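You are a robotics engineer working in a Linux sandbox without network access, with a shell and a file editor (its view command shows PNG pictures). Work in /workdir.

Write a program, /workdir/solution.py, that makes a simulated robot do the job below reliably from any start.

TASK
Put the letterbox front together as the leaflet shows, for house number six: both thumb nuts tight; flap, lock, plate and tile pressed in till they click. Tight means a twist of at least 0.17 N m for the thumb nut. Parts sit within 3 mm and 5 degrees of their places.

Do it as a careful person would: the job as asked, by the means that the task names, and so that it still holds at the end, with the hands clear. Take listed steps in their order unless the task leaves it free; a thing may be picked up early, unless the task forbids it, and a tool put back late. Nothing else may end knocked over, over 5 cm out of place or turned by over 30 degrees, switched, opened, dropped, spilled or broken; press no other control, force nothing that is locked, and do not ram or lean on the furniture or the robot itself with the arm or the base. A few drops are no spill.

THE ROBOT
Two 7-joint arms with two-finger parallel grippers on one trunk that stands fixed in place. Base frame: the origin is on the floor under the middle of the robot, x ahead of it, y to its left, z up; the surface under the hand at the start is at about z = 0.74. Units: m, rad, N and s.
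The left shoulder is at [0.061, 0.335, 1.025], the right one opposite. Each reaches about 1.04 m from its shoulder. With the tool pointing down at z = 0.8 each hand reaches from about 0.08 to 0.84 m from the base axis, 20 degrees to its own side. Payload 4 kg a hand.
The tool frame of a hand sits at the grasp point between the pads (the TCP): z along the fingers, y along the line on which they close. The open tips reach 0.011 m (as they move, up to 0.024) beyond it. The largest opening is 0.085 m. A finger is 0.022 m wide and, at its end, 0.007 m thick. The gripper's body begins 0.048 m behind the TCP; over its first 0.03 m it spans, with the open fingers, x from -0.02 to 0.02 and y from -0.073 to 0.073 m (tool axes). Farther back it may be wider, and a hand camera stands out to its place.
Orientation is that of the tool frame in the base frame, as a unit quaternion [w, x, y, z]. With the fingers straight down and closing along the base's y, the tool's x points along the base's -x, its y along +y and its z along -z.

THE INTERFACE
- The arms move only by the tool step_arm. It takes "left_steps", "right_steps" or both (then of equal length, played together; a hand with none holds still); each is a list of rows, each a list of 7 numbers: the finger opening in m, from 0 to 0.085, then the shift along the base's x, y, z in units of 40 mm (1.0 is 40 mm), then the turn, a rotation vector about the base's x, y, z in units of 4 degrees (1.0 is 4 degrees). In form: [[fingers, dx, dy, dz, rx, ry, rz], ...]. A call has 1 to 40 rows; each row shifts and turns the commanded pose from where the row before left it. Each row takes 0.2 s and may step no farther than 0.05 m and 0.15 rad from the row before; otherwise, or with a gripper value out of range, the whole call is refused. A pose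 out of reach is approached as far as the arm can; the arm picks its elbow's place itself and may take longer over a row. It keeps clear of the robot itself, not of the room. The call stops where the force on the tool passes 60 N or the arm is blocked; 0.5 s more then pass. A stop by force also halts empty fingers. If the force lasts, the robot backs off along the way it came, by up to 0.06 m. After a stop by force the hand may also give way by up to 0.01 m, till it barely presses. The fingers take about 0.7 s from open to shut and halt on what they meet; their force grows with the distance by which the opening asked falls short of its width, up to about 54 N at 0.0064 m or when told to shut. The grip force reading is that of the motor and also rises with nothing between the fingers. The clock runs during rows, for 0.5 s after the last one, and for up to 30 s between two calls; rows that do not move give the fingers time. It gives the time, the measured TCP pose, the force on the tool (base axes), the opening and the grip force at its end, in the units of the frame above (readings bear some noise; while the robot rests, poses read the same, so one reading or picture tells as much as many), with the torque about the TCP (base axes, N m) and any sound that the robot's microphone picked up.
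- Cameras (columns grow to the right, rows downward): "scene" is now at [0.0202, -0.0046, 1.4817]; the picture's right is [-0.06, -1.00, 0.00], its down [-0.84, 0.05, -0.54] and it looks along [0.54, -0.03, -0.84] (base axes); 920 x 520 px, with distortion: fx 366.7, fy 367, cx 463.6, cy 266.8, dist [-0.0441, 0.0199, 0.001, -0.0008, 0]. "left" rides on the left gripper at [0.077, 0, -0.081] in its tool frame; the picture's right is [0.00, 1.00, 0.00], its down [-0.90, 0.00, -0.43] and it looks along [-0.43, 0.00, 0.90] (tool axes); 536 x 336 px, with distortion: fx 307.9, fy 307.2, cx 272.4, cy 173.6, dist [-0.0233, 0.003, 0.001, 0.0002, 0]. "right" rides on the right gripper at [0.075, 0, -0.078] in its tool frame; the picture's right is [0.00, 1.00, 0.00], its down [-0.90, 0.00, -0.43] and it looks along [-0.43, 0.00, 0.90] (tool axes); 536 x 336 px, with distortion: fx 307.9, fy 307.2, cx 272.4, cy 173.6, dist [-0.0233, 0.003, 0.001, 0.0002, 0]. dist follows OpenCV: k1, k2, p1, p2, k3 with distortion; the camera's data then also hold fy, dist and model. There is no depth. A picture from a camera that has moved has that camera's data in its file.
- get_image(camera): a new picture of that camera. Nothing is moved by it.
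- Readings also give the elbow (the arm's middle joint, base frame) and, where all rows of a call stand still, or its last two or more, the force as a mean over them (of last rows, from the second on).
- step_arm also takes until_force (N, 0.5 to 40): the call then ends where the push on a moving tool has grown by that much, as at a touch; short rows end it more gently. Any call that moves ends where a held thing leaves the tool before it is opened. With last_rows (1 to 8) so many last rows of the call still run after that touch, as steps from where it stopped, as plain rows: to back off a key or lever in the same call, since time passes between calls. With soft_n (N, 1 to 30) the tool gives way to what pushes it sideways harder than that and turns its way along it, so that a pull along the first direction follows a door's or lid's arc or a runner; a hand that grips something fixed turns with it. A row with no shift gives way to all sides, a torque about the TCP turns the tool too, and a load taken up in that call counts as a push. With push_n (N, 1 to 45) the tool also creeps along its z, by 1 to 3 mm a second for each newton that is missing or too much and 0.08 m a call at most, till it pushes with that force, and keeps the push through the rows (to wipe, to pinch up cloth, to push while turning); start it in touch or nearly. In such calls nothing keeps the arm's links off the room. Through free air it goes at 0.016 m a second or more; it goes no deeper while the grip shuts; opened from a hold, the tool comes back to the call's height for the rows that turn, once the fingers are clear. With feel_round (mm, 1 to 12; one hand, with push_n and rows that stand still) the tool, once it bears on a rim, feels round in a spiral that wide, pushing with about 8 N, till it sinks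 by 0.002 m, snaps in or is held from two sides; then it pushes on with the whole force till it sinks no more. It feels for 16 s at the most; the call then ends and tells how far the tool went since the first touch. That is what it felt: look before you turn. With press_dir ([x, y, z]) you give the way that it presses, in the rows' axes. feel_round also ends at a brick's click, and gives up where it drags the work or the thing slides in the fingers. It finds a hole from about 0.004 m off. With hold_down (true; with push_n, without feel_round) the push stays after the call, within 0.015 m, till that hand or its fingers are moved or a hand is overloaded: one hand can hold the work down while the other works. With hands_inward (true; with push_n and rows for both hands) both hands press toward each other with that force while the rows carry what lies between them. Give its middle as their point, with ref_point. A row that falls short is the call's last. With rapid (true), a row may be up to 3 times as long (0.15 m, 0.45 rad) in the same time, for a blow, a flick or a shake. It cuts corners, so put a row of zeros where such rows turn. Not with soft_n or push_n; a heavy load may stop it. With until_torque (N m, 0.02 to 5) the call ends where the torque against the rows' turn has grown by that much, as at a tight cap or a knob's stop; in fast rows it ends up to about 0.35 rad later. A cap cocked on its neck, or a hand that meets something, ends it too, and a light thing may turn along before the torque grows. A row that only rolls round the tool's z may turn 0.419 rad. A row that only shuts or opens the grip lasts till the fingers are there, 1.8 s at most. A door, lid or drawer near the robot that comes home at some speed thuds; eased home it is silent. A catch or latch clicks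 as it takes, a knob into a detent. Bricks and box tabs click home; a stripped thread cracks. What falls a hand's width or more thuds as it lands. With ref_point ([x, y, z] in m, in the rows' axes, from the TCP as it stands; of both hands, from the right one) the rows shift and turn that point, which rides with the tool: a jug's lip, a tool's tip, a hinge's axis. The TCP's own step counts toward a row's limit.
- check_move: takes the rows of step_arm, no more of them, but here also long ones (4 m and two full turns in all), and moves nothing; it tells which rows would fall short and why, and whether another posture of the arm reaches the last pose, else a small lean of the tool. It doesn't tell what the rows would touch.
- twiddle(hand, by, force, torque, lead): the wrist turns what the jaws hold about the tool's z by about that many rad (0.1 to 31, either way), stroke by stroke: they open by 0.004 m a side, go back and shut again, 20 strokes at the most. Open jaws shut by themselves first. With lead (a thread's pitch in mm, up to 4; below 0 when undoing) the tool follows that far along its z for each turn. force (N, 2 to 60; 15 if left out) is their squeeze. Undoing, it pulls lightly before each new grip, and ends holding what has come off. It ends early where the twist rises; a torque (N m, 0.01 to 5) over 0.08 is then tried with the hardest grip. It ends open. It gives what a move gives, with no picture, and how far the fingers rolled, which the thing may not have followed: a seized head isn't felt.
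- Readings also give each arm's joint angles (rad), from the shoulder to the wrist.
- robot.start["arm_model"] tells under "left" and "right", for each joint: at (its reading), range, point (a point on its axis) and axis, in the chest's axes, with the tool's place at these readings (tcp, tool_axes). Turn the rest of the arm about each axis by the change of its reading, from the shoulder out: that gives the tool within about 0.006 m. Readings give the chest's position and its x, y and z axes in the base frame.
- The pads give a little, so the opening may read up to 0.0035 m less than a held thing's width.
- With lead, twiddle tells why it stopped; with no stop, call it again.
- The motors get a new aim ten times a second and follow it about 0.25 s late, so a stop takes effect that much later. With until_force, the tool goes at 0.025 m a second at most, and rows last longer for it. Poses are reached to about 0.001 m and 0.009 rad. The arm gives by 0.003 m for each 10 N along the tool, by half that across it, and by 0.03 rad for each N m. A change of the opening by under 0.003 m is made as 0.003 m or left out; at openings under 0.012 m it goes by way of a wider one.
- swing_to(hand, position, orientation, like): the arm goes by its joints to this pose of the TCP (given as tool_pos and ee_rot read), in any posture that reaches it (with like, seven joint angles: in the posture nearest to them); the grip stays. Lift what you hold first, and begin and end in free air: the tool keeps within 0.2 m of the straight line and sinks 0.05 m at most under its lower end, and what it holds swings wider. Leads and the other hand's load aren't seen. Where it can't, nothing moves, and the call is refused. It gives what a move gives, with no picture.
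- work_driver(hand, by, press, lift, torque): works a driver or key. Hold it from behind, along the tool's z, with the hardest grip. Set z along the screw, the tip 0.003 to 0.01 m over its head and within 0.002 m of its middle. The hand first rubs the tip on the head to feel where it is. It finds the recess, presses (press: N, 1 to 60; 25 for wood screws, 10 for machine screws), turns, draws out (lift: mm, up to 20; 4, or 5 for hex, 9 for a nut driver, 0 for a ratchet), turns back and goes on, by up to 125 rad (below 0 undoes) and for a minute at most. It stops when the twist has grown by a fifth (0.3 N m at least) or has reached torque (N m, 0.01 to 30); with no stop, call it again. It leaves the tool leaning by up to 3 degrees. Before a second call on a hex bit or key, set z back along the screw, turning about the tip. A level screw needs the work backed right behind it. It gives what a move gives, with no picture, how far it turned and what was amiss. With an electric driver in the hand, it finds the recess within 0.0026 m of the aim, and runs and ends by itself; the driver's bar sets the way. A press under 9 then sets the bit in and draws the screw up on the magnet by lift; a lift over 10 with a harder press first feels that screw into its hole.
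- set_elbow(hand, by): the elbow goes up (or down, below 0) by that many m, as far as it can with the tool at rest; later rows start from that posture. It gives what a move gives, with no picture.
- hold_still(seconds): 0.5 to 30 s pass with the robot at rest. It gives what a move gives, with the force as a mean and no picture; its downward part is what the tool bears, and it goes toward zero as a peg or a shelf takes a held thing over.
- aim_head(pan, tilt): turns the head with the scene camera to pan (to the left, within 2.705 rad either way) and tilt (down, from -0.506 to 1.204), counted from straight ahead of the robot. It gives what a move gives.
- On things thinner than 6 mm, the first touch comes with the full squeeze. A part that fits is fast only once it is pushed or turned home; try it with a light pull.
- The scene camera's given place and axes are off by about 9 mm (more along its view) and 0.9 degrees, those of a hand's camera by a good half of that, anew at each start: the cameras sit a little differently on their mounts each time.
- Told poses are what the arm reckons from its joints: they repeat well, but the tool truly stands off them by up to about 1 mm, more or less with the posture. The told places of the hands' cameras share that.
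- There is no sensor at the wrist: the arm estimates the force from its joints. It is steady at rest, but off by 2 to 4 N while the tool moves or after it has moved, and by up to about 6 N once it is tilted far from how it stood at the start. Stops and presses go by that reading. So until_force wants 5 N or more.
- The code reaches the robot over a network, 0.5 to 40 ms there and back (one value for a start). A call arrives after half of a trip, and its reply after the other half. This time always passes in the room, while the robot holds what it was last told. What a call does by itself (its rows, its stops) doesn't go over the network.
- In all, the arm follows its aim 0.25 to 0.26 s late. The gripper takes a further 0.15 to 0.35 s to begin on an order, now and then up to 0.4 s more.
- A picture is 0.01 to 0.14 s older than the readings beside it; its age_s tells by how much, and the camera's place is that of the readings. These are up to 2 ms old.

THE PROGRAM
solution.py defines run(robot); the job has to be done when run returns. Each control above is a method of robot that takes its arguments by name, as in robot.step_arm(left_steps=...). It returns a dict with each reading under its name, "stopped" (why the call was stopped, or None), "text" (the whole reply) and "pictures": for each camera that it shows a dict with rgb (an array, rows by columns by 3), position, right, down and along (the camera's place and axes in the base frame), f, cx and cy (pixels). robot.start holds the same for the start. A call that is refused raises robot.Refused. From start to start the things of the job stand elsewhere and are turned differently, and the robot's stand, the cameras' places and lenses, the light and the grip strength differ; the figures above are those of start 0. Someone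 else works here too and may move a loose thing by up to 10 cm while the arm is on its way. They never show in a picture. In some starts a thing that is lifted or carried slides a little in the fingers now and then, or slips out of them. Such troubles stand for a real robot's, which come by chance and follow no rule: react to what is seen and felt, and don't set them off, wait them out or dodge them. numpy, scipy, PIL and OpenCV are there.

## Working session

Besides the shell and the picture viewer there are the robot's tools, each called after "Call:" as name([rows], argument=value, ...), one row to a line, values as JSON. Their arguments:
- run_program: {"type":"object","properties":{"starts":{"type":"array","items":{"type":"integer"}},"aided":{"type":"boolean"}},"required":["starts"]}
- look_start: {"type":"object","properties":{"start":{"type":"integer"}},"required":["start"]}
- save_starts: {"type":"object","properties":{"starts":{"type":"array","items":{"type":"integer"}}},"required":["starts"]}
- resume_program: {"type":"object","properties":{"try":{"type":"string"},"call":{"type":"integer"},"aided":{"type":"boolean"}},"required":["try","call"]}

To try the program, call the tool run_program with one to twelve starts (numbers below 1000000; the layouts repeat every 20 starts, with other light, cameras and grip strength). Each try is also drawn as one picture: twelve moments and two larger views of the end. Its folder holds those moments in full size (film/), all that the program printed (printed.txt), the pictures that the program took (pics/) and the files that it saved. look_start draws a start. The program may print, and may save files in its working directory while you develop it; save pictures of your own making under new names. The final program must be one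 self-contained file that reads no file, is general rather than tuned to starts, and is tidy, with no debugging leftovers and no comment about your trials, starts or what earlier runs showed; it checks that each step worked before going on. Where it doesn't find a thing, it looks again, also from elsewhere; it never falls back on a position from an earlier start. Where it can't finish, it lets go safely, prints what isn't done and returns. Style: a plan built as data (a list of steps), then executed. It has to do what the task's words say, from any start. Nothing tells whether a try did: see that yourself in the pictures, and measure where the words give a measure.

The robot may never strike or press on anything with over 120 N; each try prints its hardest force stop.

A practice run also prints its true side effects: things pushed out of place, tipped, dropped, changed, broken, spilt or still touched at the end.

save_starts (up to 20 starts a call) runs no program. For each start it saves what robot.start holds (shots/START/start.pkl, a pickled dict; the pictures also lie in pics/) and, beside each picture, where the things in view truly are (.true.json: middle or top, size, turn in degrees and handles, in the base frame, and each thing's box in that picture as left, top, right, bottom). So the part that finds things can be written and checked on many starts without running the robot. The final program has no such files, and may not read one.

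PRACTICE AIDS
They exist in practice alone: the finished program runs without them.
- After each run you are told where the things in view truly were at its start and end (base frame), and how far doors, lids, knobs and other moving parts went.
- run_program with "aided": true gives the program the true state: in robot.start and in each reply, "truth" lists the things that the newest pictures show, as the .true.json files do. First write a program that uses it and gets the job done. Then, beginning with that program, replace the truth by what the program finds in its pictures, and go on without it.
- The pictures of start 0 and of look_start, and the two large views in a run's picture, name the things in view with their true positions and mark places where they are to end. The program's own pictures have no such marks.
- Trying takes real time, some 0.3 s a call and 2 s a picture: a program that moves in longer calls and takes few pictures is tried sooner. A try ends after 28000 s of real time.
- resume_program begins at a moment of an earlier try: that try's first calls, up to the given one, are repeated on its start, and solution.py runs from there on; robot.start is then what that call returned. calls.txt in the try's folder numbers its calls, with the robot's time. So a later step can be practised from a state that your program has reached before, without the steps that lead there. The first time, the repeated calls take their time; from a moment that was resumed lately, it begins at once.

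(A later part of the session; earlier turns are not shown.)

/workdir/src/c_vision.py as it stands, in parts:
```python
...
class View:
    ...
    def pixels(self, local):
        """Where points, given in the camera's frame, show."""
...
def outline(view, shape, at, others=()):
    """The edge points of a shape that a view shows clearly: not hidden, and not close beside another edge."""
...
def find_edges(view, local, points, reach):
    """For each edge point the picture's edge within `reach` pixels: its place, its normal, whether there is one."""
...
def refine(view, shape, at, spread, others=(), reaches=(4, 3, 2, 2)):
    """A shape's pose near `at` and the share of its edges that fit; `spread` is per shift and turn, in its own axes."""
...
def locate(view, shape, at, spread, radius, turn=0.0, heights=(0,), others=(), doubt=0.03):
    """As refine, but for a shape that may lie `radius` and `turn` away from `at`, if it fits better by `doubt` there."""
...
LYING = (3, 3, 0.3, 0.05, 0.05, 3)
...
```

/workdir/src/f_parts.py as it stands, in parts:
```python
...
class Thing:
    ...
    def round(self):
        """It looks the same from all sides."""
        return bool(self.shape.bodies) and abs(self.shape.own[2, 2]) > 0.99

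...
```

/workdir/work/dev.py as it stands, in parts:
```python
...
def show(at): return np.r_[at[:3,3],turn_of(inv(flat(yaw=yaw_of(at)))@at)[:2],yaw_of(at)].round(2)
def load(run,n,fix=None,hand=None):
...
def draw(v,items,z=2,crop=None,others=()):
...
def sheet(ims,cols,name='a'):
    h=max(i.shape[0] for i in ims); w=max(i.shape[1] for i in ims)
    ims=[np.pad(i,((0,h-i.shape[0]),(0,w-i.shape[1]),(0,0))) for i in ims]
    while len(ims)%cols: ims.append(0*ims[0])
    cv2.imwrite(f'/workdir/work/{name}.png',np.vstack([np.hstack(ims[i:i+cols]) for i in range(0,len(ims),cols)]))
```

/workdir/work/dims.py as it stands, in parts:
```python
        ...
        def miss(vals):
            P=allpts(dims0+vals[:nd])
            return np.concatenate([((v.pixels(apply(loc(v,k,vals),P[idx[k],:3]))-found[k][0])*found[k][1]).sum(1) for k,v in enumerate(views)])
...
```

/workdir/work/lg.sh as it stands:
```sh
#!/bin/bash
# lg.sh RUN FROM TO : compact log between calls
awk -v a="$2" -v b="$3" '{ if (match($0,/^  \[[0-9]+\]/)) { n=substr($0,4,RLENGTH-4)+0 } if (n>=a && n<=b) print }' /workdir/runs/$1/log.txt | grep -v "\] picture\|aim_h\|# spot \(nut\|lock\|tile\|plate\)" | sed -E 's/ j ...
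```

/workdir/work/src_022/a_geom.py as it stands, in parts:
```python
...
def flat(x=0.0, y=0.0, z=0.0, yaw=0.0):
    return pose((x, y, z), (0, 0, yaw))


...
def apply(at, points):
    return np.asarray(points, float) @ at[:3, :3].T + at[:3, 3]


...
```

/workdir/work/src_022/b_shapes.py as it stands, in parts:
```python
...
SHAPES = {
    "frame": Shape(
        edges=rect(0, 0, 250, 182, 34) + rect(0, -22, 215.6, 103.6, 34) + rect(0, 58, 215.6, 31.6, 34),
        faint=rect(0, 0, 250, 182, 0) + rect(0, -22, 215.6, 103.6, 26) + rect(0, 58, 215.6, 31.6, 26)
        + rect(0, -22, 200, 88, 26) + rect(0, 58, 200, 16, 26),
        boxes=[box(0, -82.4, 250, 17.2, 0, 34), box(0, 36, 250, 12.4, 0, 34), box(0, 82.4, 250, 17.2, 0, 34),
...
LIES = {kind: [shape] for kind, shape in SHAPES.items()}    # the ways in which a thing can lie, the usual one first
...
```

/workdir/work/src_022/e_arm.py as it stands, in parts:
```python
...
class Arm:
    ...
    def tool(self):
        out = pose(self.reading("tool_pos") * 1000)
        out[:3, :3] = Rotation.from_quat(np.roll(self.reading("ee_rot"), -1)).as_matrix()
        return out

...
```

```bash
cd /workdir; cat src/c_vision.py src/b_shapes.py
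```

```text
# ---------------------------------------------------------------- pictures and fitting shapes to them

class View:
    """A picture with its camera. `fix` takes the camera's told pose to its true one."""

    def __init__(self, picture, fix=np.eye(4)):
        self.rgb = np.asarray(picture["rgb"], np.float32)
        self.tone = cv2.GaussianBlur(self.rgb * (110 / self.rgb.mean()), (0, 0), 0.6)
        self.told = np.eye(4)
        axes = np.array([picture["right"], picture["down"], picture["along"]]).T
        self.told[:3, :3] = Rotation.from_matrix(axes).as_matrix()
        self.told[:3, 3] = np.array(picture["position"]) * 1000
        self.camera = self.told @ fix
        self.focus = np.array([picture["f"], picture.get("fy", picture["f"])])
        self.middle = np.array([picture["cx"], picture["cy"]])
        self.lens = np.array(picture.get("dist", np.zeros(5)), float)
        self.tool = None
        self.fingers = []

    @cached_property
    def hue(self):
        """This view without light and shade, in which shiny things show their outline."""
        out = copy.copy(self)
        logs = np.log(cv2.GaussianBlur(self.rgb / self.rgb.mean((0, 1)), (0, 0), 0.7) + 0.1)
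        out.tone = (200 * (logs - logs.mean(2, keepdims=True))).astype(np.float32)
        out.__dict__.pop("slopes", None)
        return out

    @cached_property
    def slopes(self):
        """For each pixel the sums over the colours of the squared slopes: xx, 2 xy, yy."""
        x, y = (cv2.Sobel(cv2.GaussianBlur(self.tone, (0, 0), 0.8), cv2.CV_32F, *order) / 8 for order in ((1, 0), (0, 1)))
        return np.dstack([(x * x).sum(2), 2 * (x * y).sum(2), (y * y).sum(2)])

    def pixels(self, local):
        """Where points, given in the camera's frame, show."""
        k1, k2, p1, p2, k3 = self.lens
        depth = np.maximum(local[..., 2], 1.0)
        x, y = np.clip(local[..., 0] / depth, -2, 2), np.clip(local[..., 1] / depth, -2, 2)
        square = x * x + y * y
        gain = 1 + square * (k1 + square * (k2 + square * k3))
        return np.stack([x * gain + 2 * p1 * x * y + p2 * (square + 2 * x * x),
                         y * gain + 2 * p2 * x * y + p1 * (square + 2 * y * y)], -1) * self.focus + self.middle

    def project(self, points):
        return self.pixels(apply(inv(self.camera), points))

    def inside(self, pixels, margin=4):
        rows, columns = self.rgb.shape[:2]
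        return ((pixels >= margin) & (pixels < np.array([columns, rows]) - margin)).all(-1)

    def mask(self, points):
        """The pixels that the hull of some points covers."""
        return hull_mask(self.project(points), self.rgb.shape[:2])

    def plane(self, image, at, half_x, half_y, step):
        """`image` as it lies in the x-y plane of a pose; rows run along y."""
        x, y = np.meshgrid(span(half_x, step), span(half_y, step))
        return sample(image, self.project(apply(at, np.stack([x, y, 0 * x], -1))))


def hull_mask(pixels, size):
    return cv2.fillConvexPoly(np.zeros(size, np.float32), cv2.convexHull(np.round(pixels).astype(np.int32)), 1.0)


def sample(image, pixels, mode=cv2.INTER_LINEAR):
    pixels = pixels.astype(np.float32)
    return cv2.remap(image, pixels[..., 0], pixels[..., 1], mode)


def hidden(eye, points, shape, shrink):
    """Which points a shape hides from an eye, all in the shape's own frame."""
    way = points - eye
    way = np.where(np.abs(way) < 1e-9, 1e-9, way)
    out = np.zeros(len(points), bool)
    for low, high in shape.boxes:
        one, two = (np.array(low) + shrink - eye) / way, (np.array(high) - shrink - eye) / way
        out |= np.maximum(np.minimum(one, two).max(1), 0) < np.minimum(np.maximum(one, two).min(1), 1)
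    for x, y, across, low, high in shape.posts:
        one, two = (low + shrink - eye[2]) / way[:, 2], (high - shrink - eye[2]) / way[:, 2]
        first, last = np.maximum(np.minimum(one, two), 0), np.minimum(np.maximum(one, two), 1)
        to_axis = np.array([x, y]) - eye[:2]
        nearest = np.clip(way[:, :2] @ to_axis / (way[:, :2] ** 2).sum(1), first, last)
        out |= (first < last) & (norm(way[:, :2] * nearest[:, None] - to_axis, axis=1) < across / 2 - shrink)
    return out


def in_picture(view, local, points):
    """The pixels of edge points and the edges' directions there; `local` is the shape's pose in the camera."""
    pixels = view.pixels(apply(local, points[:, :3]))
    return pixels, unit(view.pixels(apply(local, points[:, :3] + 0.2 * points[:, 3:])) - pixels)


def silhouette(view, local, bodies):
    """Edge points round the joint outline of convex bodies."""
    clouds = [view.pixels(apply(local, body)).astype(np.float32) for body in bodies]
    orders = [cv2.convexHull(cloud, returnPoints=False)[:, 0] for cloud in clouds]
    out = []
    for body, cloud, order in zip(bodies, clouds, orders):
        loop = np.r_[order, order[0]]
        length = np.r_[0, np.cumsum(norm(np.diff(cloud[loop], axis=0), axis=1))]
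        before, here, after = (
            np.stack([np.interp(np.linspace(0, length[-1], 48, endpoint=False) + offset, length[:-1], axis,
                                period=max(length[-1], 1e-6)) for axis in body[order].T], 1) for offset in (-1, 0, 1))
        rest = [other[hull] for other, hull in zip(clouds, orders) if other is not cloud]
        free = [all(cv2.pointPolygonTest(hull, tuple(pixel), True) < -1.5 for hull in rest)
                for pixel in view.pixels(apply(local, here))]
        out.append(np.hstack([here, unit(after - before)])[free])
    return np.vstack(out)


def outline(view, shape, at, others=()):
    """The edge points of a shape that a view shows clearly: not hidden, and not close beside another edge."""
    at = at @ shape.own
    eye = apply(inv(at), view.camera[:3, 3])
    edges = list(shape.edges)
    if shape.bodies:
        edges.append(silhouette(view, inv(view.camera) @ at, shape.bodies))
    label = np.concatenate([np.full(len(edge), i) for i, edge in enumerate(edges + shape.faint)])
    points = np.vstack(edges + shape.faint)
    pixels, way = in_picture(view, inv(view.camera) @ at, points)
    seen = view.inside(pixels) & ~hidden(eye, points[:, :3], shape, 0.15)
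    for other, other_at in list(others) + view.fingers:
        into = inv(other_at @ other.own) @ at
        seen &= ~hidden(apply(into, eye), apply(into, points[:, :3]), other, -1.0 if other.edges else 0.0)
    points, pixels, way, label = points[seen], pixels[seen], way[seen], label[seen]
    gap = pixels[None] - pixels[:, None]
    across = np.abs(gap[..., 0] * way[:, None, 1] - gap[..., 1] * way[:, None, 0])
    beside = ((across > 0.6) & (across < 3.0) & (norm(gap, axis=2) < 7) & (np.abs(way @ way.T) > 0.97)
              & (label[None] != label[:, None]))
    points = points[(label < len(edges)) & ~beside.any(1)]
    return np.hstack([apply(shape.own, points[:, :3]), points[:, 3:] @ shape.own[:3, :3].T])


def find_edges(view, local, points, reach):
    """For each edge point the picture's edge within `reach` pixels: its place, its normal, whether there is one."""
    pixels, way = in_picture(view, local, points)
    normal = np.c_[-way[:, 1], way[:, 0]]
    steps = span(reach + 1.5, 0.5)
    across = pixels[:, None] + steps[None, :, None] * normal[:, None]
    profile = sum(sample(view.tone, across + k * way[:, None], cv2.INTER_CUBIC) for k in (-2, -1, 0, 1, 2)) / 5
    slope = norm(profile[:, 2:] - profile[:, :-2], axis=2)
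    before, here, after = slope[:, :-2], slope[:, 1:-1], slope[:, 2:]
    merit = here * ((here > before) & (here >= after)) * np.exp(-0.5 * (steps[2:-2] / reach) ** 2)
    best = np.arange(len(points)), merit.argmax(1)
    bend = np.minimum(before[best] - 2 * here[best] + after[best], -1e-6)
    offset = steps[2:-2][best[1]] + np.clip(0.25 * (before[best] - after[best]) / bend, -0.5, 0.5)
    return pixels + offset[:, None] * normal, normal, merit[best] > 4


def adjust(sights, poses, spread, reaches, start=None):
    """Fits unknowns, each 0 +- its spread, so that edge points fall on the pictures' edges.

    `sights` lists (view, points); `poses(unknowns)` gives each sight's pose in its camera.
    Returns the unknowns and, for each sight, the share of its points that fit.
    """
    spread = np.asarray(spread, float)
    values = np.zeros(len(spread)) if start is None else np.array(start, float)

    def misses(trial):
        return np.concatenate([((view.pixels(apply(local, points[:, :3])) - place) * normal).sum(1)
                               for (view, points), local, (place, normal, _) in zip(sights, poses(trial), found)])

    for reach in reaches:
        found = [find_edges(view, local, points, reach) for (view, points), local in zip(sights, poses(values))]
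        usable = np.concatenate([edge[2] for edge in found])
        miss = misses(values)
        slopes = np.stack([(misses(values + 0.01 * axis) - miss) / 0.01 for axis in np.eye(len(spread))], 1)
        step = np.zeros(len(spread))
        for _ in range(5):
            weight = usable / (1 + ((miss + slopes @ step) / (reach / 4)) ** 2) ** 2
            step = -np.linalg.solve(slopes.T * weight @ slopes + np.diag(spread ** -2.0),
                                    slopes.T @ (weight * miss) + values / spread ** 2)
        values = values + step
    fits = usable & (np.abs(misses(values)) < 0.9)
    return values, [share.mean() for share in np.split(fits, np.cumsum([len(p) for _, p in sights])[:-1])]


def search(view, points, at, radius, turn, heights):
    """Yields the likeliest poses of edge points, with their merits, for `at` shifted, turned and raised so far."""
    step = max(1.0, 2.2 * norm(at[:3, 3] - view.camera[:3, 3]) / view.focus[0])
    yaws = span(turn, min(5.0, np.degrees(1.5 * step / norm(points[:, :2], axis=1).mean())))
    starts = [pose(at[:3, 3]) @ flat(z=height, yaw=yaw) @ pose(-at[:3, 3]) @ at for yaw in yaws for height in heights]
    shifts = np.array(list(itertools.product(span(radius, step), span(radius, step), [0.0])))
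    points, to_camera = points[::max(1, len(points) // 150)], inv(view.camera)
    merits = np.zeros((len(starts), len(shifts)))
    for start, merit in zip(starts, merits):
        way = in_picture(view, to_camera @ start, points)[1]
        pixels = view.pixels(apply(to_camera @ start, points[:, :3]) + (shifts @ to_camera[:3, :3].T)[:, None])
        weights = np.c_[way[:, 1] ** 2, -way[:, 0] * way[:, 1], way[:, 0] ** 2]
        strength = np.sqrt(np.maximum((sample(view.slopes, pixels) * weights).sum(2), 0))
        merit[:] = (strength / (strength + 6)).mean(1)
    for index in np.argsort(-merits.ravel())[:400]:
        yield pose(shifts[index % len(shifts)]) @ starts[index // len(shifts)], merits.flat[index]


def distinct(trials, points, count):
    """The first `count` poses among trials that put the points in clearly different places."""
    out = []
    for at, _ in trials:
        if all(norm(apply(at, points) - apply(other, points), axis=1).mean() > 3 for other in out):
            out.append(at)
            if len(out) == count:
                break
    return out


def refine(view, shape, at, spread, others=(), reaches=(4, 3, 2, 2)):
    """A shape's pose near `at` and the share of its edges that fit; `spread` is per shift and turn, in its own axes."""
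    points = outline(view, shape, at, others)
    if len(points) < 10:
        return at, 0.0
    local = inv(view.camera) @ at
    values, (share,) = adjust([(view, points)], lambda v: [local @ pose(v[:3], v[3:])], spread, reaches)
    return at @ pose(values[:3], values[3:]), share


def locate(view, shape, at, spread, radius, turn=0.0, heights=(0,), others=(), doubt=0.03):
    """As refine, but for a shape that may lie `radius` and `turn` away from `at`, if it fits better by `doubt` there."""
    points = outline(view, shape, at, others)
    if len(points) < 10:
        return at, 0.0
    trials = [at] + distinct(search(view, points, at, radius, turn, heights), points[:, :3], 4)
    return max((refine(view, shape, trial, spread, others) for trial in trials),
               key=lambda result: result[1] - doubt * apart(result[0], at)[0] / radius)


FREE = (4, 4, 4, 1, 1, 2)
LYING = (3, 3, 0.3, 0.05, 0.05, 3)
ASKEW = (3, 3, 3, 5, 5, 3)


def calibrate(views, shape, seen_at):
    """The mounting error of a hand camera, from views of one shape that lies on the table."""
    sights = [(view, outline(view, shape, at)) for view, at in zip(views, seen_at)]
    locals_ = [inv(view.camera) @ at for view, at in zip(views, seen_at)]
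    rough = flat(*np.mean([at[:2, 3] for at in seen_at], 0), TABLE, yaw_of(seen_at[0]))
    spread = np.array([5, 5, 12, 0.7, 0.7, 0.7, 20, 20, 0.3, 5])

    def poses(values):
        return [inv(view.told @ pose(values[:3], values[3:6])) @ rough @ flat(*values[6:]) for view in views]

    def misses(values):
        return np.concatenate([(apply(one, points[::8, :3]) - apply(two, points[::8, :3])).ravel()
                               for one, two, (_, points) in zip(poses(values), locals_, sights)])

    values = np.zeros(10)
    for _ in range(3):
        miss = misses(values)
        slopes = np.stack([(misses(values + 0.01 * axis) - miss) / 0.01 for axis in np.eye(10)], 1)
        values -= np.linalg.solve(slopes.T @ slopes / 25 + np.diag(spread ** -2.0),
                                  slopes.T @ miss / 25 + values / spread ** 2)
    error = np.sqrt(3 * np.mean(misses(values) ** 2))
    return pose(values[:3], values[3:6]), rough @ flat(*values[6:]), error


# ---------------------------------------------------------------- the shapes of the parts

def line(start, end, step=4.0):
    """Points along an edge, each with the edge's direction."""
    start, end = np.array(start, float), np.array(end, float)
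    length = norm(end - start)
    along = np.linspace(1.5, length - 1.5, max(2, int(length / step)))
    way = (end - start) / length
    return np.hstack([start + along[:, None] * way, np.tile(way, (len(along), 1))])


def rect(x, y, length, width, z, step=4.0):
    corners = [(x + i * length / 2, y + j * width / 2, z) for i, j in ((-1, -1), (1, -1), (1, 1), (-1, 1))]
    return [line(corners[i - 1], corners[i], step) for i in range(4)]


def ring(x, y, across, z, count=24):
    angle = np.arange(count) * 2 * np.pi / count
    cos, sin, nil = np.cos(angle), np.sin(angle), np.zeros(count)
    return [np.c_[x + across / 2 * cos, y + across / 2 * sin, z + nil, -sin, cos, nil]]


def box(x, y, length, width, low, high):
    return [(x - length / 2, y - width / 2, low), (x + length / 2, y + width / 2, high)]


def turned(*profile):
    """Points all over a convex body that is round about z; `profile` lists diameters with their heights."""
    return np.vstack([ring(0, 0, across, z, 48)[0][:, :3] for across, z in profile])


def block_edges(length, width, height, step):
    uprights = [line((i * length / 2, j * width / 2, 0), (i * length / 2, j * width / 2, height), step)
                for i in (-1, 1) for j in (-1, 1)]
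    return rect(0, 0, length, width, height, step) + rect(0, 0, length, width, 0, step) + uprights


@dataclass(eq=False)
class Shape:
    """A thing in its own frame: x along it, y up the leaflet's picture, z = 0 at its underside."""
    edges: list = field(default_factory=list)
    bodies: list = field(default_factory=list)  # convex bodies that show only their outline
    boxes: list = field(default_factory=list)
    posts: list = field(default_factory=list)   # upright cylinders: x, y, diameter, low, high
    faint: list = field(default_factory=list)   # edges that only disturb their neighbours
    own: np.ndarray = field(default_factory=flat)   # how that frame stands on the ground, if the thing is not upright


def cloud(shape, step=8.0):
    """Points all through a shape."""
    boxes = shape.boxes + [box(x, y, across, across, low, high) for x, y, across, low, high in shape.posts]
    grids = [np.stack(np.meshgrid(*(np.linspace(a, b, int((b - a) / step) + 2) for a, b in zip(low, high))), -1)
             for low, high in boxes]
    return apply(shape.own, np.vstack([grid.reshape(-1, 3) for grid in grids] + [body[::4] for body in shape.bodies]))


def turned_over(shape, turn):
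    """A shape as it lies on the ground when it is turned so far from upright."""
    points = cloud(replace(shape, own=pose(turn=turn)))
    low, high = points.min(0), points.max(0)
    return replace(shape, own=pose(-np.r_[(low + high)[:2] / 2, low[2]], turn))


STUDS = [(-86, -12, 5, 8, 26), (86, -12, 5, 8, 26)]
SHAPES = {
    "frame": Shape(
        edges=rect(0, 0, 250, 182, 34) + rect(0, -22, 215.6, 103.6, 34) + rect(0, 58, 215.6, 31.6, 34),
        faint=rect(0, 0, 250, 182, 0) + rect(0, -22, 215.6, 103.6, 26) + rect(0, 58, 215.6, 31.6, 26)
        + rect(0, -22, 200, 88, 26) + rect(0, 58, 200, 16, 26),
        boxes=[box(0, -82.4, 250, 17.2, 0, 34), box(0, 36, 250, 12.4, 0, 34), box(0, 82.4, 250, 17.2, 0, 34),
               box(-116.4, 0, 17.2, 182, 0, 34), box(116.4, 0, 17.2, 182, 0, 34)]),
    "flap": Shape(
        edges=rect(0, 0, 214, 30, 7, 3) + rect(0, 0, 68.5, 12, 21, 2),
        faint=rect(0, 0, 214, 30, 0) + rect(0, 0, 70, 12, 7),
        boxes=[box(0, 0, 214, 30, 0, 7), box(0, 0, 68.5, 12, 7, 21)]),
    "hatch": Shape(
        edges=rect(0, 0, 214.6, 102.4, 8.7, 3) + ring(3, -20, 17, 8.7),
        faint=rect(0, 0, 214, 102, 0) + rect(0, 42, 208, 12, 23),
        boxes=[box(0, 0, 214, 102, 0, 8.7), box(0, 42, 208, 12, 8, 23)],
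        posts=STUDS),
    "panel": Shape(
        edges=rect(0, 0, 201.4, 55.4, 8) + ring(3, -8, 18.7, 8) + ring(-86, 0, 7.2, 8, 12) + ring(86, 0, 7.2, 8, 12)
        + rect(-41, 8, 50.8, 24.8, 8, 3) + rect(46, 0, 34.8, 44.8, 8, 3),
        faint=rect(0, 0, 202, 56, 0),
        boxes=[box(0, 0, 201.4, 55.4, 0, 8)]),
    "rest": Shape(boxes=[box(-66, 0, 12, 72, 0, 12), box(0, 0, 120, 12, 0, 12), box(66, 0, 12, 72, 0, 12)]),
    "nut": Shape(bodies=[turned((24.3, 17.5), (21, 18.7), (12, 20))], posts=[(0, 0, 24, 0, 17)]),
    "lock": Shape(bodies=[turned((22.5, 16.5), (22.5, 27.3), (21.5, 28.5), (19, 29)),
                          turned((11, 0), (14.5, 0.8), (16, 2.5), (16, 16.5))]),
    "plate": Shape(edges=block_edges(50, 24, 15, 2), boxes=[box(0, 0, 50, 24, 0, 15)]),
    "tile": Shape(edges=block_edges(34, 44, 15, 2), boxes=[box(0, 0, 34, 44, 0, 15)]),
}
LIES = {kind: [shape] for kind, shape in SHAPES.items()}    # the ways in which a thing can lie, the usual one first
LIES["lock"] = [turned_over(SHAPES["lock"], (0, -77, 0)), SHAPES["lock"], turned_over(SHAPES["lock"], (0, 180, 0))]
LIES["nut"] += [turned_over(Shape(bodies=[turned((16, 0), (16, 4)),
                                          turned((24.3, 4.5), (24.3, 17.3), (21, 18.6), (12, 20))]), (0, 90, 0)),
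                turned_over(Shape(bodies=[turned((16, 0), (24.3, 4.5))], posts=[(0, 0, 24, 5, 20)]), (0, 180, 0))]
for block in ("plate", "tile"):
    LIES[block] += [turned_over(SHAPES[block], turn) for turn in ((90, 0, 0), (0, 90, 0), (0, 180, 0))]


def tip_reach(width):
    """How far the finger tips stand beyond the TCP at an opening."""
    return np.sqrt(57.15 ** 2 - (width / 2 - 4.9) ** 2) - 32.9


def finger_shape(width):
    tip, inner = tip_reach(width), width / 2
    boxes = []
    for side in (-1, 1):
        boxes += [box(0, side * (inner + 3.7), 24, 9, tip - 40, tip + 1),
                  box(0, side * (inner + 9), 20, 16, tip - 45, tip - 5),
                  box(0, side * (inner + 18), 40, 44, -70, tip - 34)]
    return Shape(edges=[], boxes=boxes)
```

```bash
cd /workdir; bash work/lg.sh 023_start52 863 930 190; cat work/t35.py; python3 work/t35.py 023_start52/916 023_start52/921
```

```text
exec(open('/workdir/work/dev.py').read())
ims=[]
for a in sys.argv[1:]:
    r,n=a.split('/'); v=load(r,int(n)); im=draw(v,[],z=1); im=cv2.resize(im,(536,336)); cv2.putText(im,a,(2,14),0,.5,(255,255,255),1); ims.append(im)
sheet(ims,3)Traceback (most recent call last):
  File "/workdir/work/t35.py", line 4, in <module>
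    r,n=a.split('/'); v=load(r,int(n)); im=draw(v,[],z=1); im=cv2.resize(im,(536,336)); cv2.putText(im,a,(2,14),0,.5,(255,255,255),1); ims.append(im)
                        ~~~~^^^^^^^^^^
  File "<string>", line 8, in load
IndexError: list index out of range
```

```bash
cd /workdir; cat work/dev.py; ls runs | tail -12; ls runs/023_start52 | head -30; tail -30 runs/023_start52/log.txt | cut -c1-200
```

```text
import sys,pickle,glob,os
def note(*a): pass
for f in sorted(glob.glob('/workdir/src/[a-x]_*.py')): exec(compile(open(f).read(),f,'exec'))
np.set_printoptions(suppress=True,precision=2,linewidth=200)
def show(at): return np.r_[at[:3,3],turn_of(inv(flat(yaw=yaw_of(at)))@at)[:2],yaw_of(at)].round(2)
def load(run,n,fix=None,hand=None):
    if isinstance(n,int): n='p%03d'%n
    d=pickle.load(open(glob.glob(f'/workdir/runs/{run}*/{n}.pkl')[0],'rb'))
    if fix is None: fix=d.get('fix')
    v=View(d['pic'],np.eye(4) if fix is None else fix); v.last=d['last']; v.truth=d.get('truth'); v.state=d.get('state')
    hand=hand or d.get('hand'); v.hand=hand
    if hand in HANDS:
        q=v.last[hand+'_ee_rot']; T=np.eye(4); T[:3,:3]=Rotation.from_quat(q[1:]+q[:1]).as_matrix(); T[:3,3]=np.array(v.last[hand+'_tool_pos'])*1000
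        v.tool=T; v.fingers=[(finger_shape(v.last[hand+'_width']*1000),T)]
    return v
def draw(v,items,z=2,crop=None,others=()):
    im=cv2.resize((255*(np.clip(v.rgb[:,:,::-1],0,255)/255.)**.7).astype(np.uint8),None,fx=z,fy=z,interpolation=cv2.INTER_CUBIC)
    for k,(s,at) in enumerate(items):
        s=SHAPES[s] if isinstance(s,str) else s
        P=outline(v,s,at,others)
        for p in v.project(apply(at,P[:,:3])): cv2.circle(im,tuple(int(k) for k in np.round((p+.5)*z-.5)),1,[(0,0,255),(0,255,0),(255,0,0),(0,255,255)][k%4],-1)
    if crop is not None:
        c,r=crop; u=np.round(v.project(np.array(c,float))*z).astype(int); R=int(r*z)
        im=np.pad(im,((R,R),(R,R),(0,0)))[max(u[1],0):max(u[1],0)+2*R,max(u[0],0):max(u[0],0)+2*R]
    return im
def sheet(ims,cols,name='a'):
    h=max(i.shape[0] for i in ims); w=max(i.shape[1] for i in ims)
    ims=[np.pad(i,((0,h-i.shape[0]),(0,w-i.shape[1]),(0,0))) for i in ims]
    while len(ims)%cols: ims.append(0*ims[0])
    cv2.imwrite(f'/workdir/work/{name}.png',np.vstack([np.hstack(ims[i:i+cols]) for i in range(0,len(ims),cols)]))
022_start46
022_start47
022_start48
022_start49
023_start50
023_start51
023_start52
023_start53
023_start54
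023_start55
023_start56
023_start57
calls.txt
film
film.png
log.txt
p006.pkl
p008.pkl
p010.pkl
p012.pkl
p014.pkl
p018.pkl
p020.pkl
p022.pkl
p024.pkl
p027.pkl
p030.pkl
p033.pkl
p037.pkl
p040.pkl
p042.pkl
p047.pkl
p059.pkl
p063.pkl
p066.pkl
p069.pkl
p073.pkl
p076.pkl
p078.pkl
p083.pkl
p088.pkl
p092.pkl
# landed 4.73 [0.0 -0.4 4.7 0.2 -0.3 -0.0]
  [648] picture right
# base panel [532.9 77.9 775.0 0.0 -0.0 -172.5] 0.49
  [649] 1303.6 step_ r {'push_n': 12, 'feel_round': 3, 'press_dir': [0, 0, -1]} [481.4 68.1 808.4 -0.5 0.1 -172.4] F [-0.5, -2.5, 2.6] w 43.9 j [0.4 1.0 -0.7 1.3 0.6 1.1 -1.0] ['the right tool went si
# felt 1.53 [5.5 2.6 1.5 -0.2 0.1 0.1]
  [650] 1304.5 step_ r  [481.5 68.4 808.3 -0.5 0.1 -172.3] F [-1.8, -3.6, 8.3] w 43.9 j [0.4 1.0 -0.7 1.3 0.6 1.1 -1.0] 
  [651] 1305.4 step_ r  [481.5 68.6 808.3 -0.4 0.3 -172.3] F [-2.6, -3.9, 12.8] w 43.9 j [0.4 1.0 -0.7 1.3 0.6 1.1 -1.0] 
  [652] 1306.3 step_ r  [481.4 68.6 808.2 -0.4 0.3 -172.3] F [-3.3, -4.9, 16.0] w 43.9 j [0.4 1.0 -0.7 1.3 0.6 1.1 -1.0] 
  [653] 1307.2 step_ r  [481.2 68.9 808.4 -0.4 0.3 -172.3] F [-4.1, -5.9, 19.4] w 43.9 j [0.4 1.0 -0.7 1.3 0.6 1.1 -1.0] 
  [654] 1308.1 step_ r  [481.2 68.9 808.3 -0.4 0.3 -172.3] F [-5.3, -7.3, 24.1] w 43.9 j [0.4 1.0 -0.6 1.3 0.6 1.1 -1.0] 
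  [655] 1309.0 step_ r  [481.2 68.9 808.3 -0.6 0.4 -172.3] F [-6.1, -8.4, 27.3] w 43.9 j [0.4 1.0 -0.6 1.3 0.6 1.1 -1.0] 
  [656] 1309.9 step_ r  [481.2 68.9 808.2 -0.7 0.5 -172.3] F [-7.2, -9.6, 32.3] w 43.9 j [0.4 1.0 -0.6 1.3 0.6 1.1 -1.0] 
  [657] 1310.8 step_ r  [481.2 68.9 808.1 -0.7 0.5 -172.3] F [-8.3, -10.6, 35.4] w 43.9 j [0.4 1.0 -0.6 1.3 0.6 1.1 -1.0] 
  [658] 1311.8 step_ r  [481.2 68.7 807.1 -0.4 0.4 -172.3] F [-9.3, -12.8, 39.3] w 43.9 j [0.4 1.0 -0.6 1.3 0.6 1.1 -1.0] ['heard: snap']
# pushed 2.60 [-9.3 -12.8 39.3] -1.30 1
  [659] 1312.7 step_ r  [481.3 68.7 807.1 -0.4 0.3 -172.3] F [0.1, -1.7, 1.3] w 43.9 j [0.4 1.0 -0.6 1.3 0.6 1.1 -1.0] 
  [660] 1313.8 step_ r  [481.3 68.7 807.1 -0.5 0.1 -172.3] F [-0.3, -2.1, 1.3] w 52.9 j [0.4 1.0 -0.6 1.3 0.6 1.1 -1.0] 
  [661] 1315.1 step_ r  [481.3 67.6 851.9 -0.4 0.3 -172.3] F [-1.6, -0.2, 0.3] w 52.9 j [0.4 0.9 -0.7 1.3 0.6 1.1 -1.0] 
# chose right 1.61 [(-34, 642, 72)]
  [663] 1317.7 step_ r  [522.0 76.5 889.7 -0.0 -0.3 -172.7] F [-2.6, 0.4, 0.8] w 85.3 j [0.4 1.0 -0.7 1.0 0.6 1.3 -0.9] 
  [664] picture right
# base panel [533.7 76.0 774.9 -0.0 0.0 -172.2] 0.75
# confirm tile [0.3 -0.2 -0.0 -0.0 0.0 0.3] 0.71 0.39 0.35 -0.18
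# chose right 1.63 [(-39, 647, 75)]
  [666] 1319.6 step_ r  [522.9 71.7 915.0 0.0 0.2 -177.2] F [-3.5, 0.8, 0.1] w 85.3 j [0.4 0.9 -0.7 1.0 0.5 1.4 -1.0] 
  [667] picture right
# base panel [533.2 75.8 774.9 0.0 0.0 -172.2] 0.78
# confirm tile [5.7 -0.1 0.0 -0.0 -0.0 -0.1] 0.99 5.73 0.10 0.96
  [668] 1324.9 step_ r  [299.6 -479.8 1080.8 -0.1 -0.2 90.2] F [1.1, 0.6, -0.3] w 85.3 j [-0.7 -0.1 -0.1 1.8 -0.0 1.4 -1.0] 
  [669] 1325.7 swing r  [299.4 -479.8 1080.0 -0.1 -0.2 90.2] F [1.1, 0.4, -0.1] w 85.3 j [-0.7 -0.1 -0.1 1.8 -0.0 1.4 -1.0] 
```

```bash
cd /workdir; grep -n "^# \(base\|STEP\|FAILED\|frame\|confirm\|reseat\|landed\|felt\)" runs/023_start52/log.txt | cut -c1-150 | tail -60; cat > work/t40.py <<'E'
exec(open('/workdir/work/dev.py').read())
ims=[]
for a in sys.argv[1:]:
    r,n=a.split('/'); v=load(r,int(n)); st=v.state
    items=[(k,st['frame']@at) for name,(k,at) in st['fitted'].items() if k in('panel',)]
    ims.append(draw(v,items,z=2))
    print([(x['name'],np.round(np.array(x['centre'])*1000,1)) for x in v.truth if 'panel' in x['name'] or 'frame' in x['name'] or 'tile' in x['name']])
sheet(ims,1)
E
python3 work/t40.py 023_start52/664 023_start52/667
```

```text
219:# base frame [534.6 43.2 740.1 -0.0 -0.0 -173.8] 1.00
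220:# reseat [-0.7 0.0 1.1 -0.1 -0.2 -0.1] 0.92
334:# FAILED left nut the fingers did not close on the nut 
345:# frame [534.5 43.1 740.1 -0.0 -0.0 -173.8] 0.94
355:# base frame [534.6 43.2 740.1 -0.0 -0.0 -173.8] 1.00
356:# reseat [-0.5 1.2 0.7 -0.1 -0.2 -0.3] 0.94
528:# base panel [527.7 77.6 775.1 -0.0 -0.0 -173.9] 0.77
531:# base panel [527.8 78.1 775.2 -0.0 -0.0 -173.9] 0.78
535:# landed 7.01 [-0.7 0.4 7.0 -0.1 0.0 150.2]
537:# base panel [527.5 78.0 775.1 -0.0 -0.0 -173.1] 0.74
549:# base panel [527.9 78.1 775.1 -0.0 -0.0 -172.7] 0.88
550:# confirm left nut [-1.2 1.7 -0.0 -0.0 -0.0 0.0] 0.75 2.05 0.00 None
551:# STEP right nut
576:# base panel [528.3 76.6 775.1 0.0 -0.0 -172.7] 0.70
579:# FAILED right nut the right hand did not get there: the held thing left the tool (hook) 
591:# frame [533.4 43.1 740.0 -0.0 -0.0 -173.6] 0.94
599:# base frame [533.4 43.5 740.0 -0.0 -0.0 -173.6] 1.00
600:# reseat [-1.2 0.5 0.2 -0.1 -0.3 0.2] 0.93
612:# base panel [528.8 76.5 775.2 0.0 -0.0 -173.1] 0.88
630:# base panel [530.3 77.4 775.2 -0.0 0.0 -172.8] 0.89
631:# confirm right nut [-0.2 -0.7 -0.0 -0.0 -0.0 -0.0] 0.69 0.71 0.00 None
635:# base frame [533.2 43.6 739.9 -0.0 0.0 -173.6] 1.00
636:# reseat [-2.2 0.5 1.0 0.3 -0.1 0.4] 0.93
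637:# STEP lock
680:# base panel [527.6 76.6 775.3 0.0 0.0 -172.8] 0.71
683:# base panel [527.7 75.9 775.5 0.0 -0.0 -172.2] 0.76
688:# landed 8.26 [0.3 -0.4 8.3 0.1 -0.2 -60.0]
690:# base panel [527.3 74.6 775.4 0.0 -0.0 -172.2] 0.66
696:# base panel [526.6 75.1 774.9 -0.0 -0.0 -172.5] 0.75
711:# base panel [526.4 75.2 774.9 -0.0 -0.0 -172.5] 0.78
724:# base panel [526.5 75.0 774.9 -0.0 -0.0 -172.6] 0.80
742:# base panel [526.8 75.4 775.0 -0.0 -0.0 -172.6] 0.73
743:# confirm lock [-1.0 -0.4 0.0 0.0 -0.0 0.0] 0.90 1.08 0.72 None
744:# STEP plate
758:# FAILED plate the plate is not where it was 
769:# frame [533.0 43.4 739.9 -0.0 -0.0 -173.5] 0.93
775:# base frame [533.5 43.2 740.1 -0.0 -0.0 -173.6] 1.00
776:# reseat [-0.8 1.0 0.7 -0.2 -0.2 0.1] 0.87
802:# base panel [531.0 77.1 775.0 -0.0 0.0 -173.0] 0.91
806:# base panel [531.3 77.0 775.1 -0.0 0.0 -173.0] 0.64
811:# landed 3.68 [-0.3 0.3 3.7 -0.1 0.0 -0.0]
813:# base panel [531.3 77.2 774.9 0.0 -0.0 -172.9] 0.67
815:# felt 3.78 [5.0 6.9 3.8 0.6 0.4 -0.1]
832:# base panel [531.2 76.9 775.0 0.0 -0.0 -173.1] 0.91
836:# base panel [531.5 76.7 775.0 -0.0 0.0 -172.8] 0.66
841:# landed 3.58 [-0.6 -0.8 3.6 -0.1 0.2 -0.2]
843:# base panel [531.3 77.0 775.0 -0.0 -0.0 -172.9] 0.66
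845:# felt 0.59 [1.9 -0.7 0.6 -0.8 -0.4 -0.5]
861:# base panel [532.3 78.0 774.9 0.0 -0.0 -173.0] 0.77
862:# confirm plate [3.1 -0.0 -0.1 -0.0 0.0 -0.0] 1.00 3.08 0.03 0.96
863:# STEP tile
886:# base panel [533.0 77.8 775.1 -0.0 -0.0 -172.6] 0.71
890:# base panel [532.8 77.8 775.0 0.0 -0.0 -172.5] 0.48
894:# landed 4.73 [0.0 -0.4 4.7 0.2 -0.3 -0.0]
896:# base panel [532.9 77.9 775.0 0.0 -0.0 -172.5] 0.49
898:# felt 1.53 [5.5 2.6 1.5 -0.2 0.1 0.1]
915:# base panel [533.7 76.0 774.9 -0.0 0.0 -172.2] 0.75
916:# confirm tile [0.3 -0.2 -0.0 -0.0 0.0 0.3] 0.71 0.39 0.35 -0.18
920:# base panel [533.2 75.8 774.9 0.0 0.0 -172.2] 0.78
921:# confirm tile [5.7 -0.1 0.0 -0.0 -0.0 -0.1] 0.99 5.73 0.10 0.96
[('letterbox frame', array([533.,  41., 757.])), ('face panel', array([529.,  75., 780.])), ('number tile', array([483.,  68., 788.])), ('panel rest', array([412., 352., 746.]))]
[('letterbox frame', array([533.,  41., 757.])), ('face panel', array([529.,  75., 780.])), ('number tile', array([483.,  68., 788.])), ('panel rest', array([412., 352., 746.]))]
```

View /workdir/work/a.png

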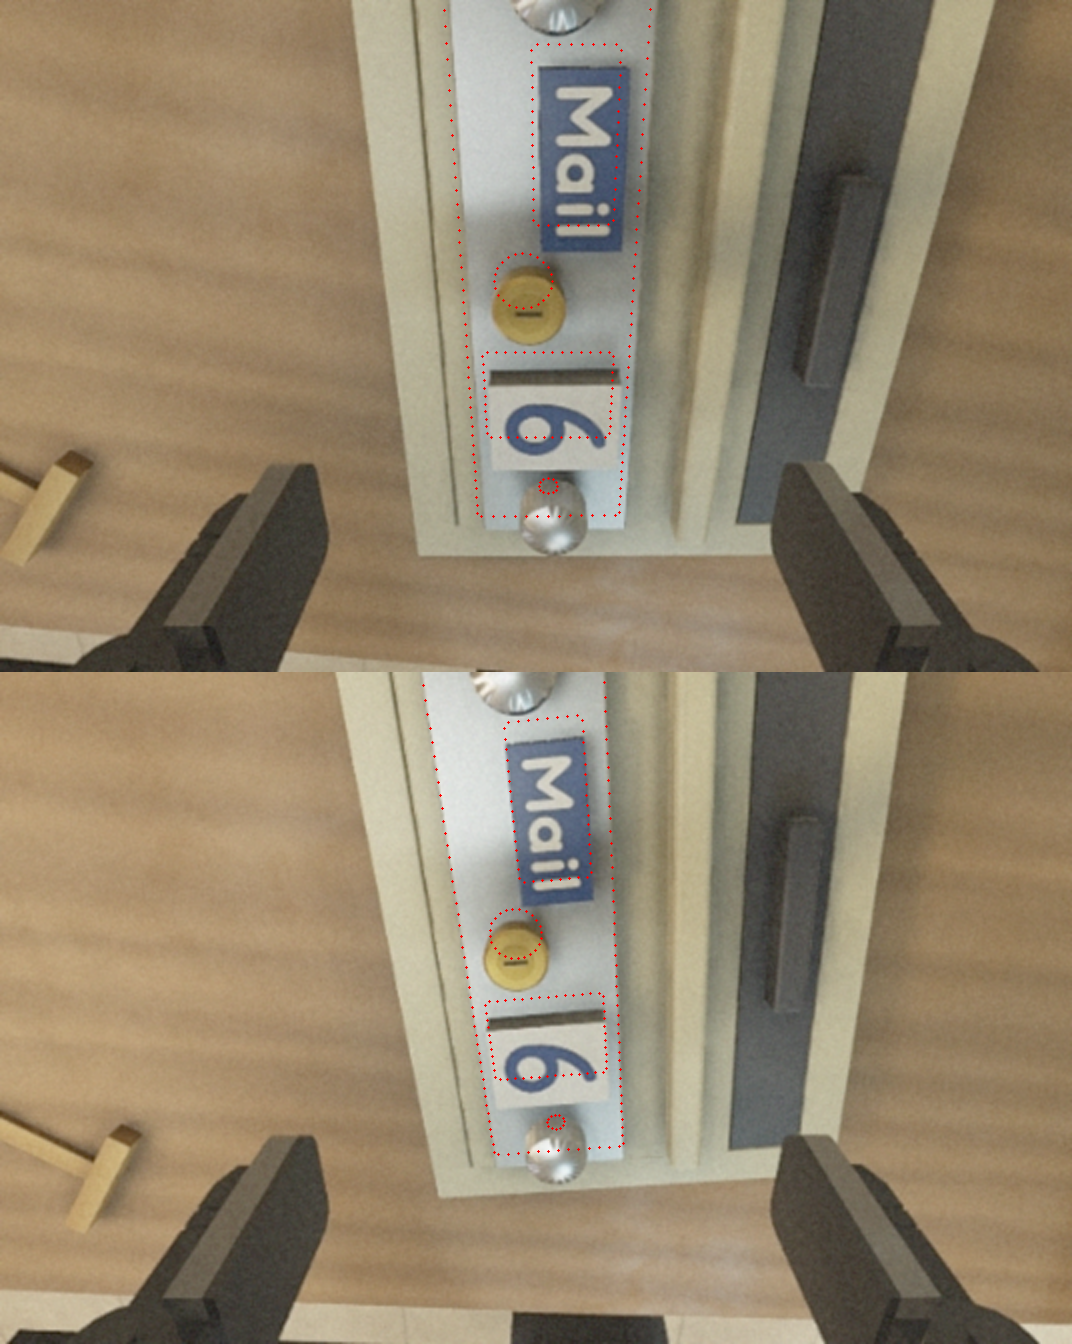

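```bash
cd /workdir; for b in 020 021 022 023; do echo == $b; grep -h "^# confirm \(tile\|plate\|lock\)" runs/${b}_start*/log.txt | awk '{gsub(/\[/,"",$4); printf "%s%s ", substr($3,1,1), $4}'; echo; done; grep -n "picture\|^# base" runs/023_start52/log.txt | awk -F: '$1>=795 && $1<=892' | cut -c1-100
```

```text
== 020
l-0.6 p-0.4 t0.3 l0.1 p0.1 t-0.8 l-1.0 p-0.5 t-1.0 l0.1 p-0.6 t-0.8 l0.1 p-0.5 t0.3 l-0.3 p-0.1 t-0.7 l-0.4 p-1.2 t-0.6 l0.3 p0.4 t-3.7 l0.4 p-0.9 t0.3 
== 021
l-0.4 p-0.3 t0.2 l-0.4 p0.0 t-0.6 l-0.5 p-0.1 t-0.9 
== 022
l-0.8 p-0.7 t-0.6 l-0.0 p-0.3 t-0.4 l0.2 p-0.2 t-2.4 l-1.1 p-1.1 t-0.4 l-1.3 p-0.6 t-0.3 l-1.2 p-1.0 t-0.7 l0.1 p-1.5 t-4.4 t0.2 l-0.9 p1.8 p4.3 t-1.1 
== 023
l-1.0 p3.1 t0.3 t5.7 l0.7 p4.3 t1.5 l0.6 p2.4 t0.4 l0.4 p-0.1 t-0.6 l-1.6 p-1.5 t-0.9 l-0.4 p0.2 t-0.8 
796:  [578] picture left
800:  [581] picture left
802:# base panel [531.0 77.1 775.0 -0.0 0.0 -173.0] 0.91
804:  [583] picture left
806:# base panel [531.3 77.0 775.1 -0.0 0.0 -173.0] 0.64
812:  [588] picture left
813:# base panel [531.3 77.2 774.9 0.0 -0.0 -172.9] 0.67
830:  [603] picture left
832:# base panel [531.2 76.9 775.0 0.0 -0.0 -173.1] 0.91
834:  [605] picture left
836:# base panel [531.5 76.7 775.0 -0.0 0.0 -172.8] 0.66
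842:  [610] picture left
843:# base panel [531.3 77.0 775.0 -0.0 -0.0 -172.9] 0.66
860:  [625] picture left
861:# base panel [532.3 78.0 774.9 0.0 -0.0 -173.0] 0.77
867:  [629] picture scene
870:  [632] picture right
875:  [635] picture right
880:  [639] picture right
884:  [642] picture right
886:# base panel [533.0 77.8 775.1 -0.0 -0.0 -172.6] 0.71
888:  [644] picture right
890:# base panel [532.8 77.8 775.0 0.0 -0.0 -172.5] 0.48
```

```bash
cd /workdir; cat > work/t41.py <<'E'
exec(open('/workdir/work/dev.py').read())
def setup(r,n):
    v=load(r,int(n)); st=v.state
    known=st['frame']@st['fitted']['panel'][1]
    oth=[(SHAPES[k],st['frame']@at) for name,(k,at) in st['fitted'].items() if name!='panel']
    if st['load']: oth.append((LIES[st['load'][0]][st['load'][2]],v.tool@st['load'][1]))
    return v,known,oth
if __name__=='__main__':
  ims=[]
  for a in sys.argv[1:]:
    r,n=a.split('/'); v,known,oth=setup(r,n)
    print(show(known))
    for dx in (-6,-4,-3,-2,-1,0,1,2,3,4,6):
        at,s=refine(v,SHAPES['panel'],known@flat(dx),LYING,oth); print(dx,show(inv(known)@at),round(s,2))
    at,s=locate(v,SHAPES['panel'],known,LYING,5,1.25,(0,),oth,0.2)
    ims.append(draw(v,[('panel',at)],z=2,others=oth))
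  sheet(ims,1)
E
python3 work/t41.py 023_start52/581
```

```text
[ 527.69   77.48  775.      0.      0.   -173.27]
-6 [-6.94  0.67 -0.02 -0.    0.    0.19] 0.77
-4 [-3.21  0.75  0.03 -0.    0.    0.25] 0.9
-3 [-3.2   0.74  0.03 -0.    0.    0.24] 0.91
-2 [-0.53  0.72  0.04 -0.    0.    0.21] 0.75
-1 [-0.41  0.71  0.04  0.    0.    0.2 ] 0.77
0 [-0.24  0.68  0.04  0.    0.    0.17] 0.77
1 [ 1.39  0.7   0.01 -0.    0.    0.2 ] 0.74
2 [ 1.41  0.71 -0.   -0.    0.    0.2 ] 0.75
3 [3.08 0.69 0.   0.   0.   0.17] 0.66
4 [3.88 0.69 0.01 0.   0.   0.17] 0.65
6 [6.12 0.69 0.   0.   0.   0.17] 0.66
```

View /workdir/work/a.png

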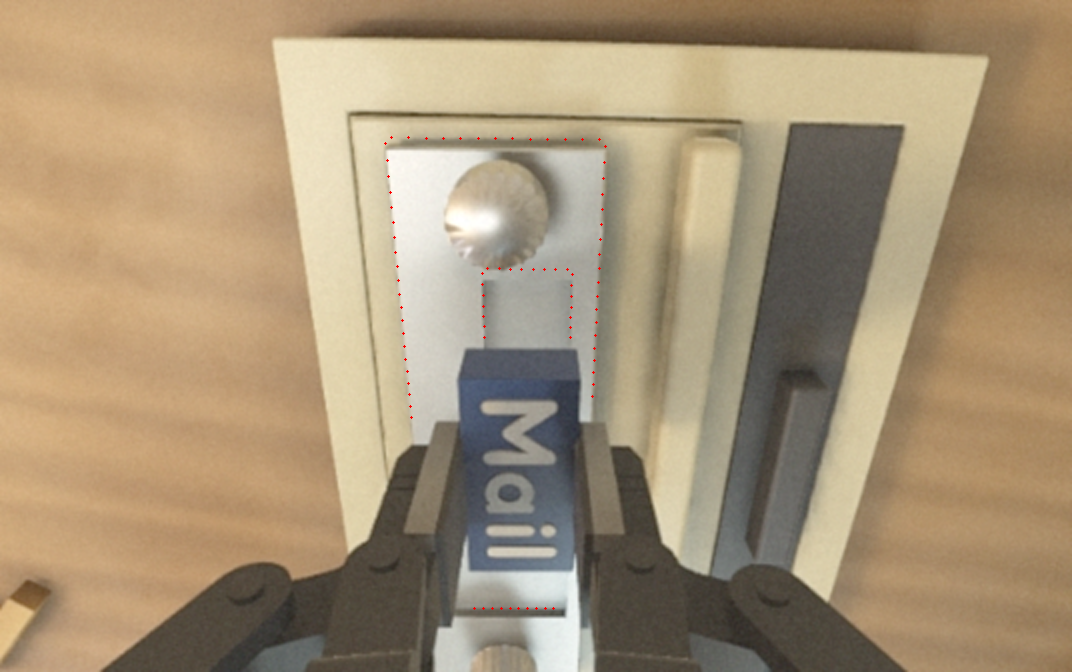

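```bash
cd /workdir; cat > work/t42.py <<'E'
exec(open('/workdir/work/t41.py').read().split("if __name__")[0])
r,n=sys.argv[1].split('/'); v,known,oth=setup(r,n)
ims=[]
for dx in map(float,sys.argv[2:]):
    at,s=refine(v,SHAPES['panel'],known@flat(dx),LYING,oth)
    P=outline(v,SHAPES['panel'],at,oth); local=inv(v.camera)@at
    pl,nm,ok=find_edges(v,local,P,4); miss=((v.pixels(apply(local,P[:,:3]))-pl)*nm).sum(1)
    cross=np.abs(P[:,4])>0.8
    for x in np.unique(P[cross,0].round(1)): 
        m=cross&(P[:,0].round(1)==x); print(dx,x,miss[m].round(1),ok[m].astype(int))
    im=draw(v,[('panel',at)],z=4,others=oth); ims.append(im[200:1344,600:1400])
sheet(ims,len(ims))
E
python3 work/t42.py 023_start52/581 -1 -3
```

```text
-1.0 -100.7 [-1.1 -0.8 -0.9 -1.3 -1.5  0.9 -1.2 -0.4 -0.4 -0.2  0.   0.1  0.4] [1 1 1 1 1 1 1 1 1 1 1 1 1]
-1.0 -66.4 [ 0.4  0.6  2.6  1.4  1.8  1.  -4.2  0.9] [1 1 0 0 0 0 1 1]
-1.0 63.4 [-1.7 -1.8 -1.8 -1.8 -1.8 -1.8 -1.7 -1.6 -1.6 -1.6] [1 1 1 1 1 1 1 1 1 1]
-3.0 -100.7 [ 4.7 -0.8 -0.1 -0.2 -0.1 -0.1 -0.2  0.1  0.1  0.2  0.3  0.8  2.9] [1 1 1 1 1 1 1 1 1 1 1 1 1]
-3.0 -66.4 [-0.  -2.6 -1.5 -0.2 -2.8 -0.7  0.6  0.5] [0 0 0 0 1 1 1 1]
-3.0 63.4 [-0.1  0.  -0.  -4.5 -0.1 -0.   0.  -4.4 -4.4 -4.3] [1 1 1 1 1 1 1 1 1 1]
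```

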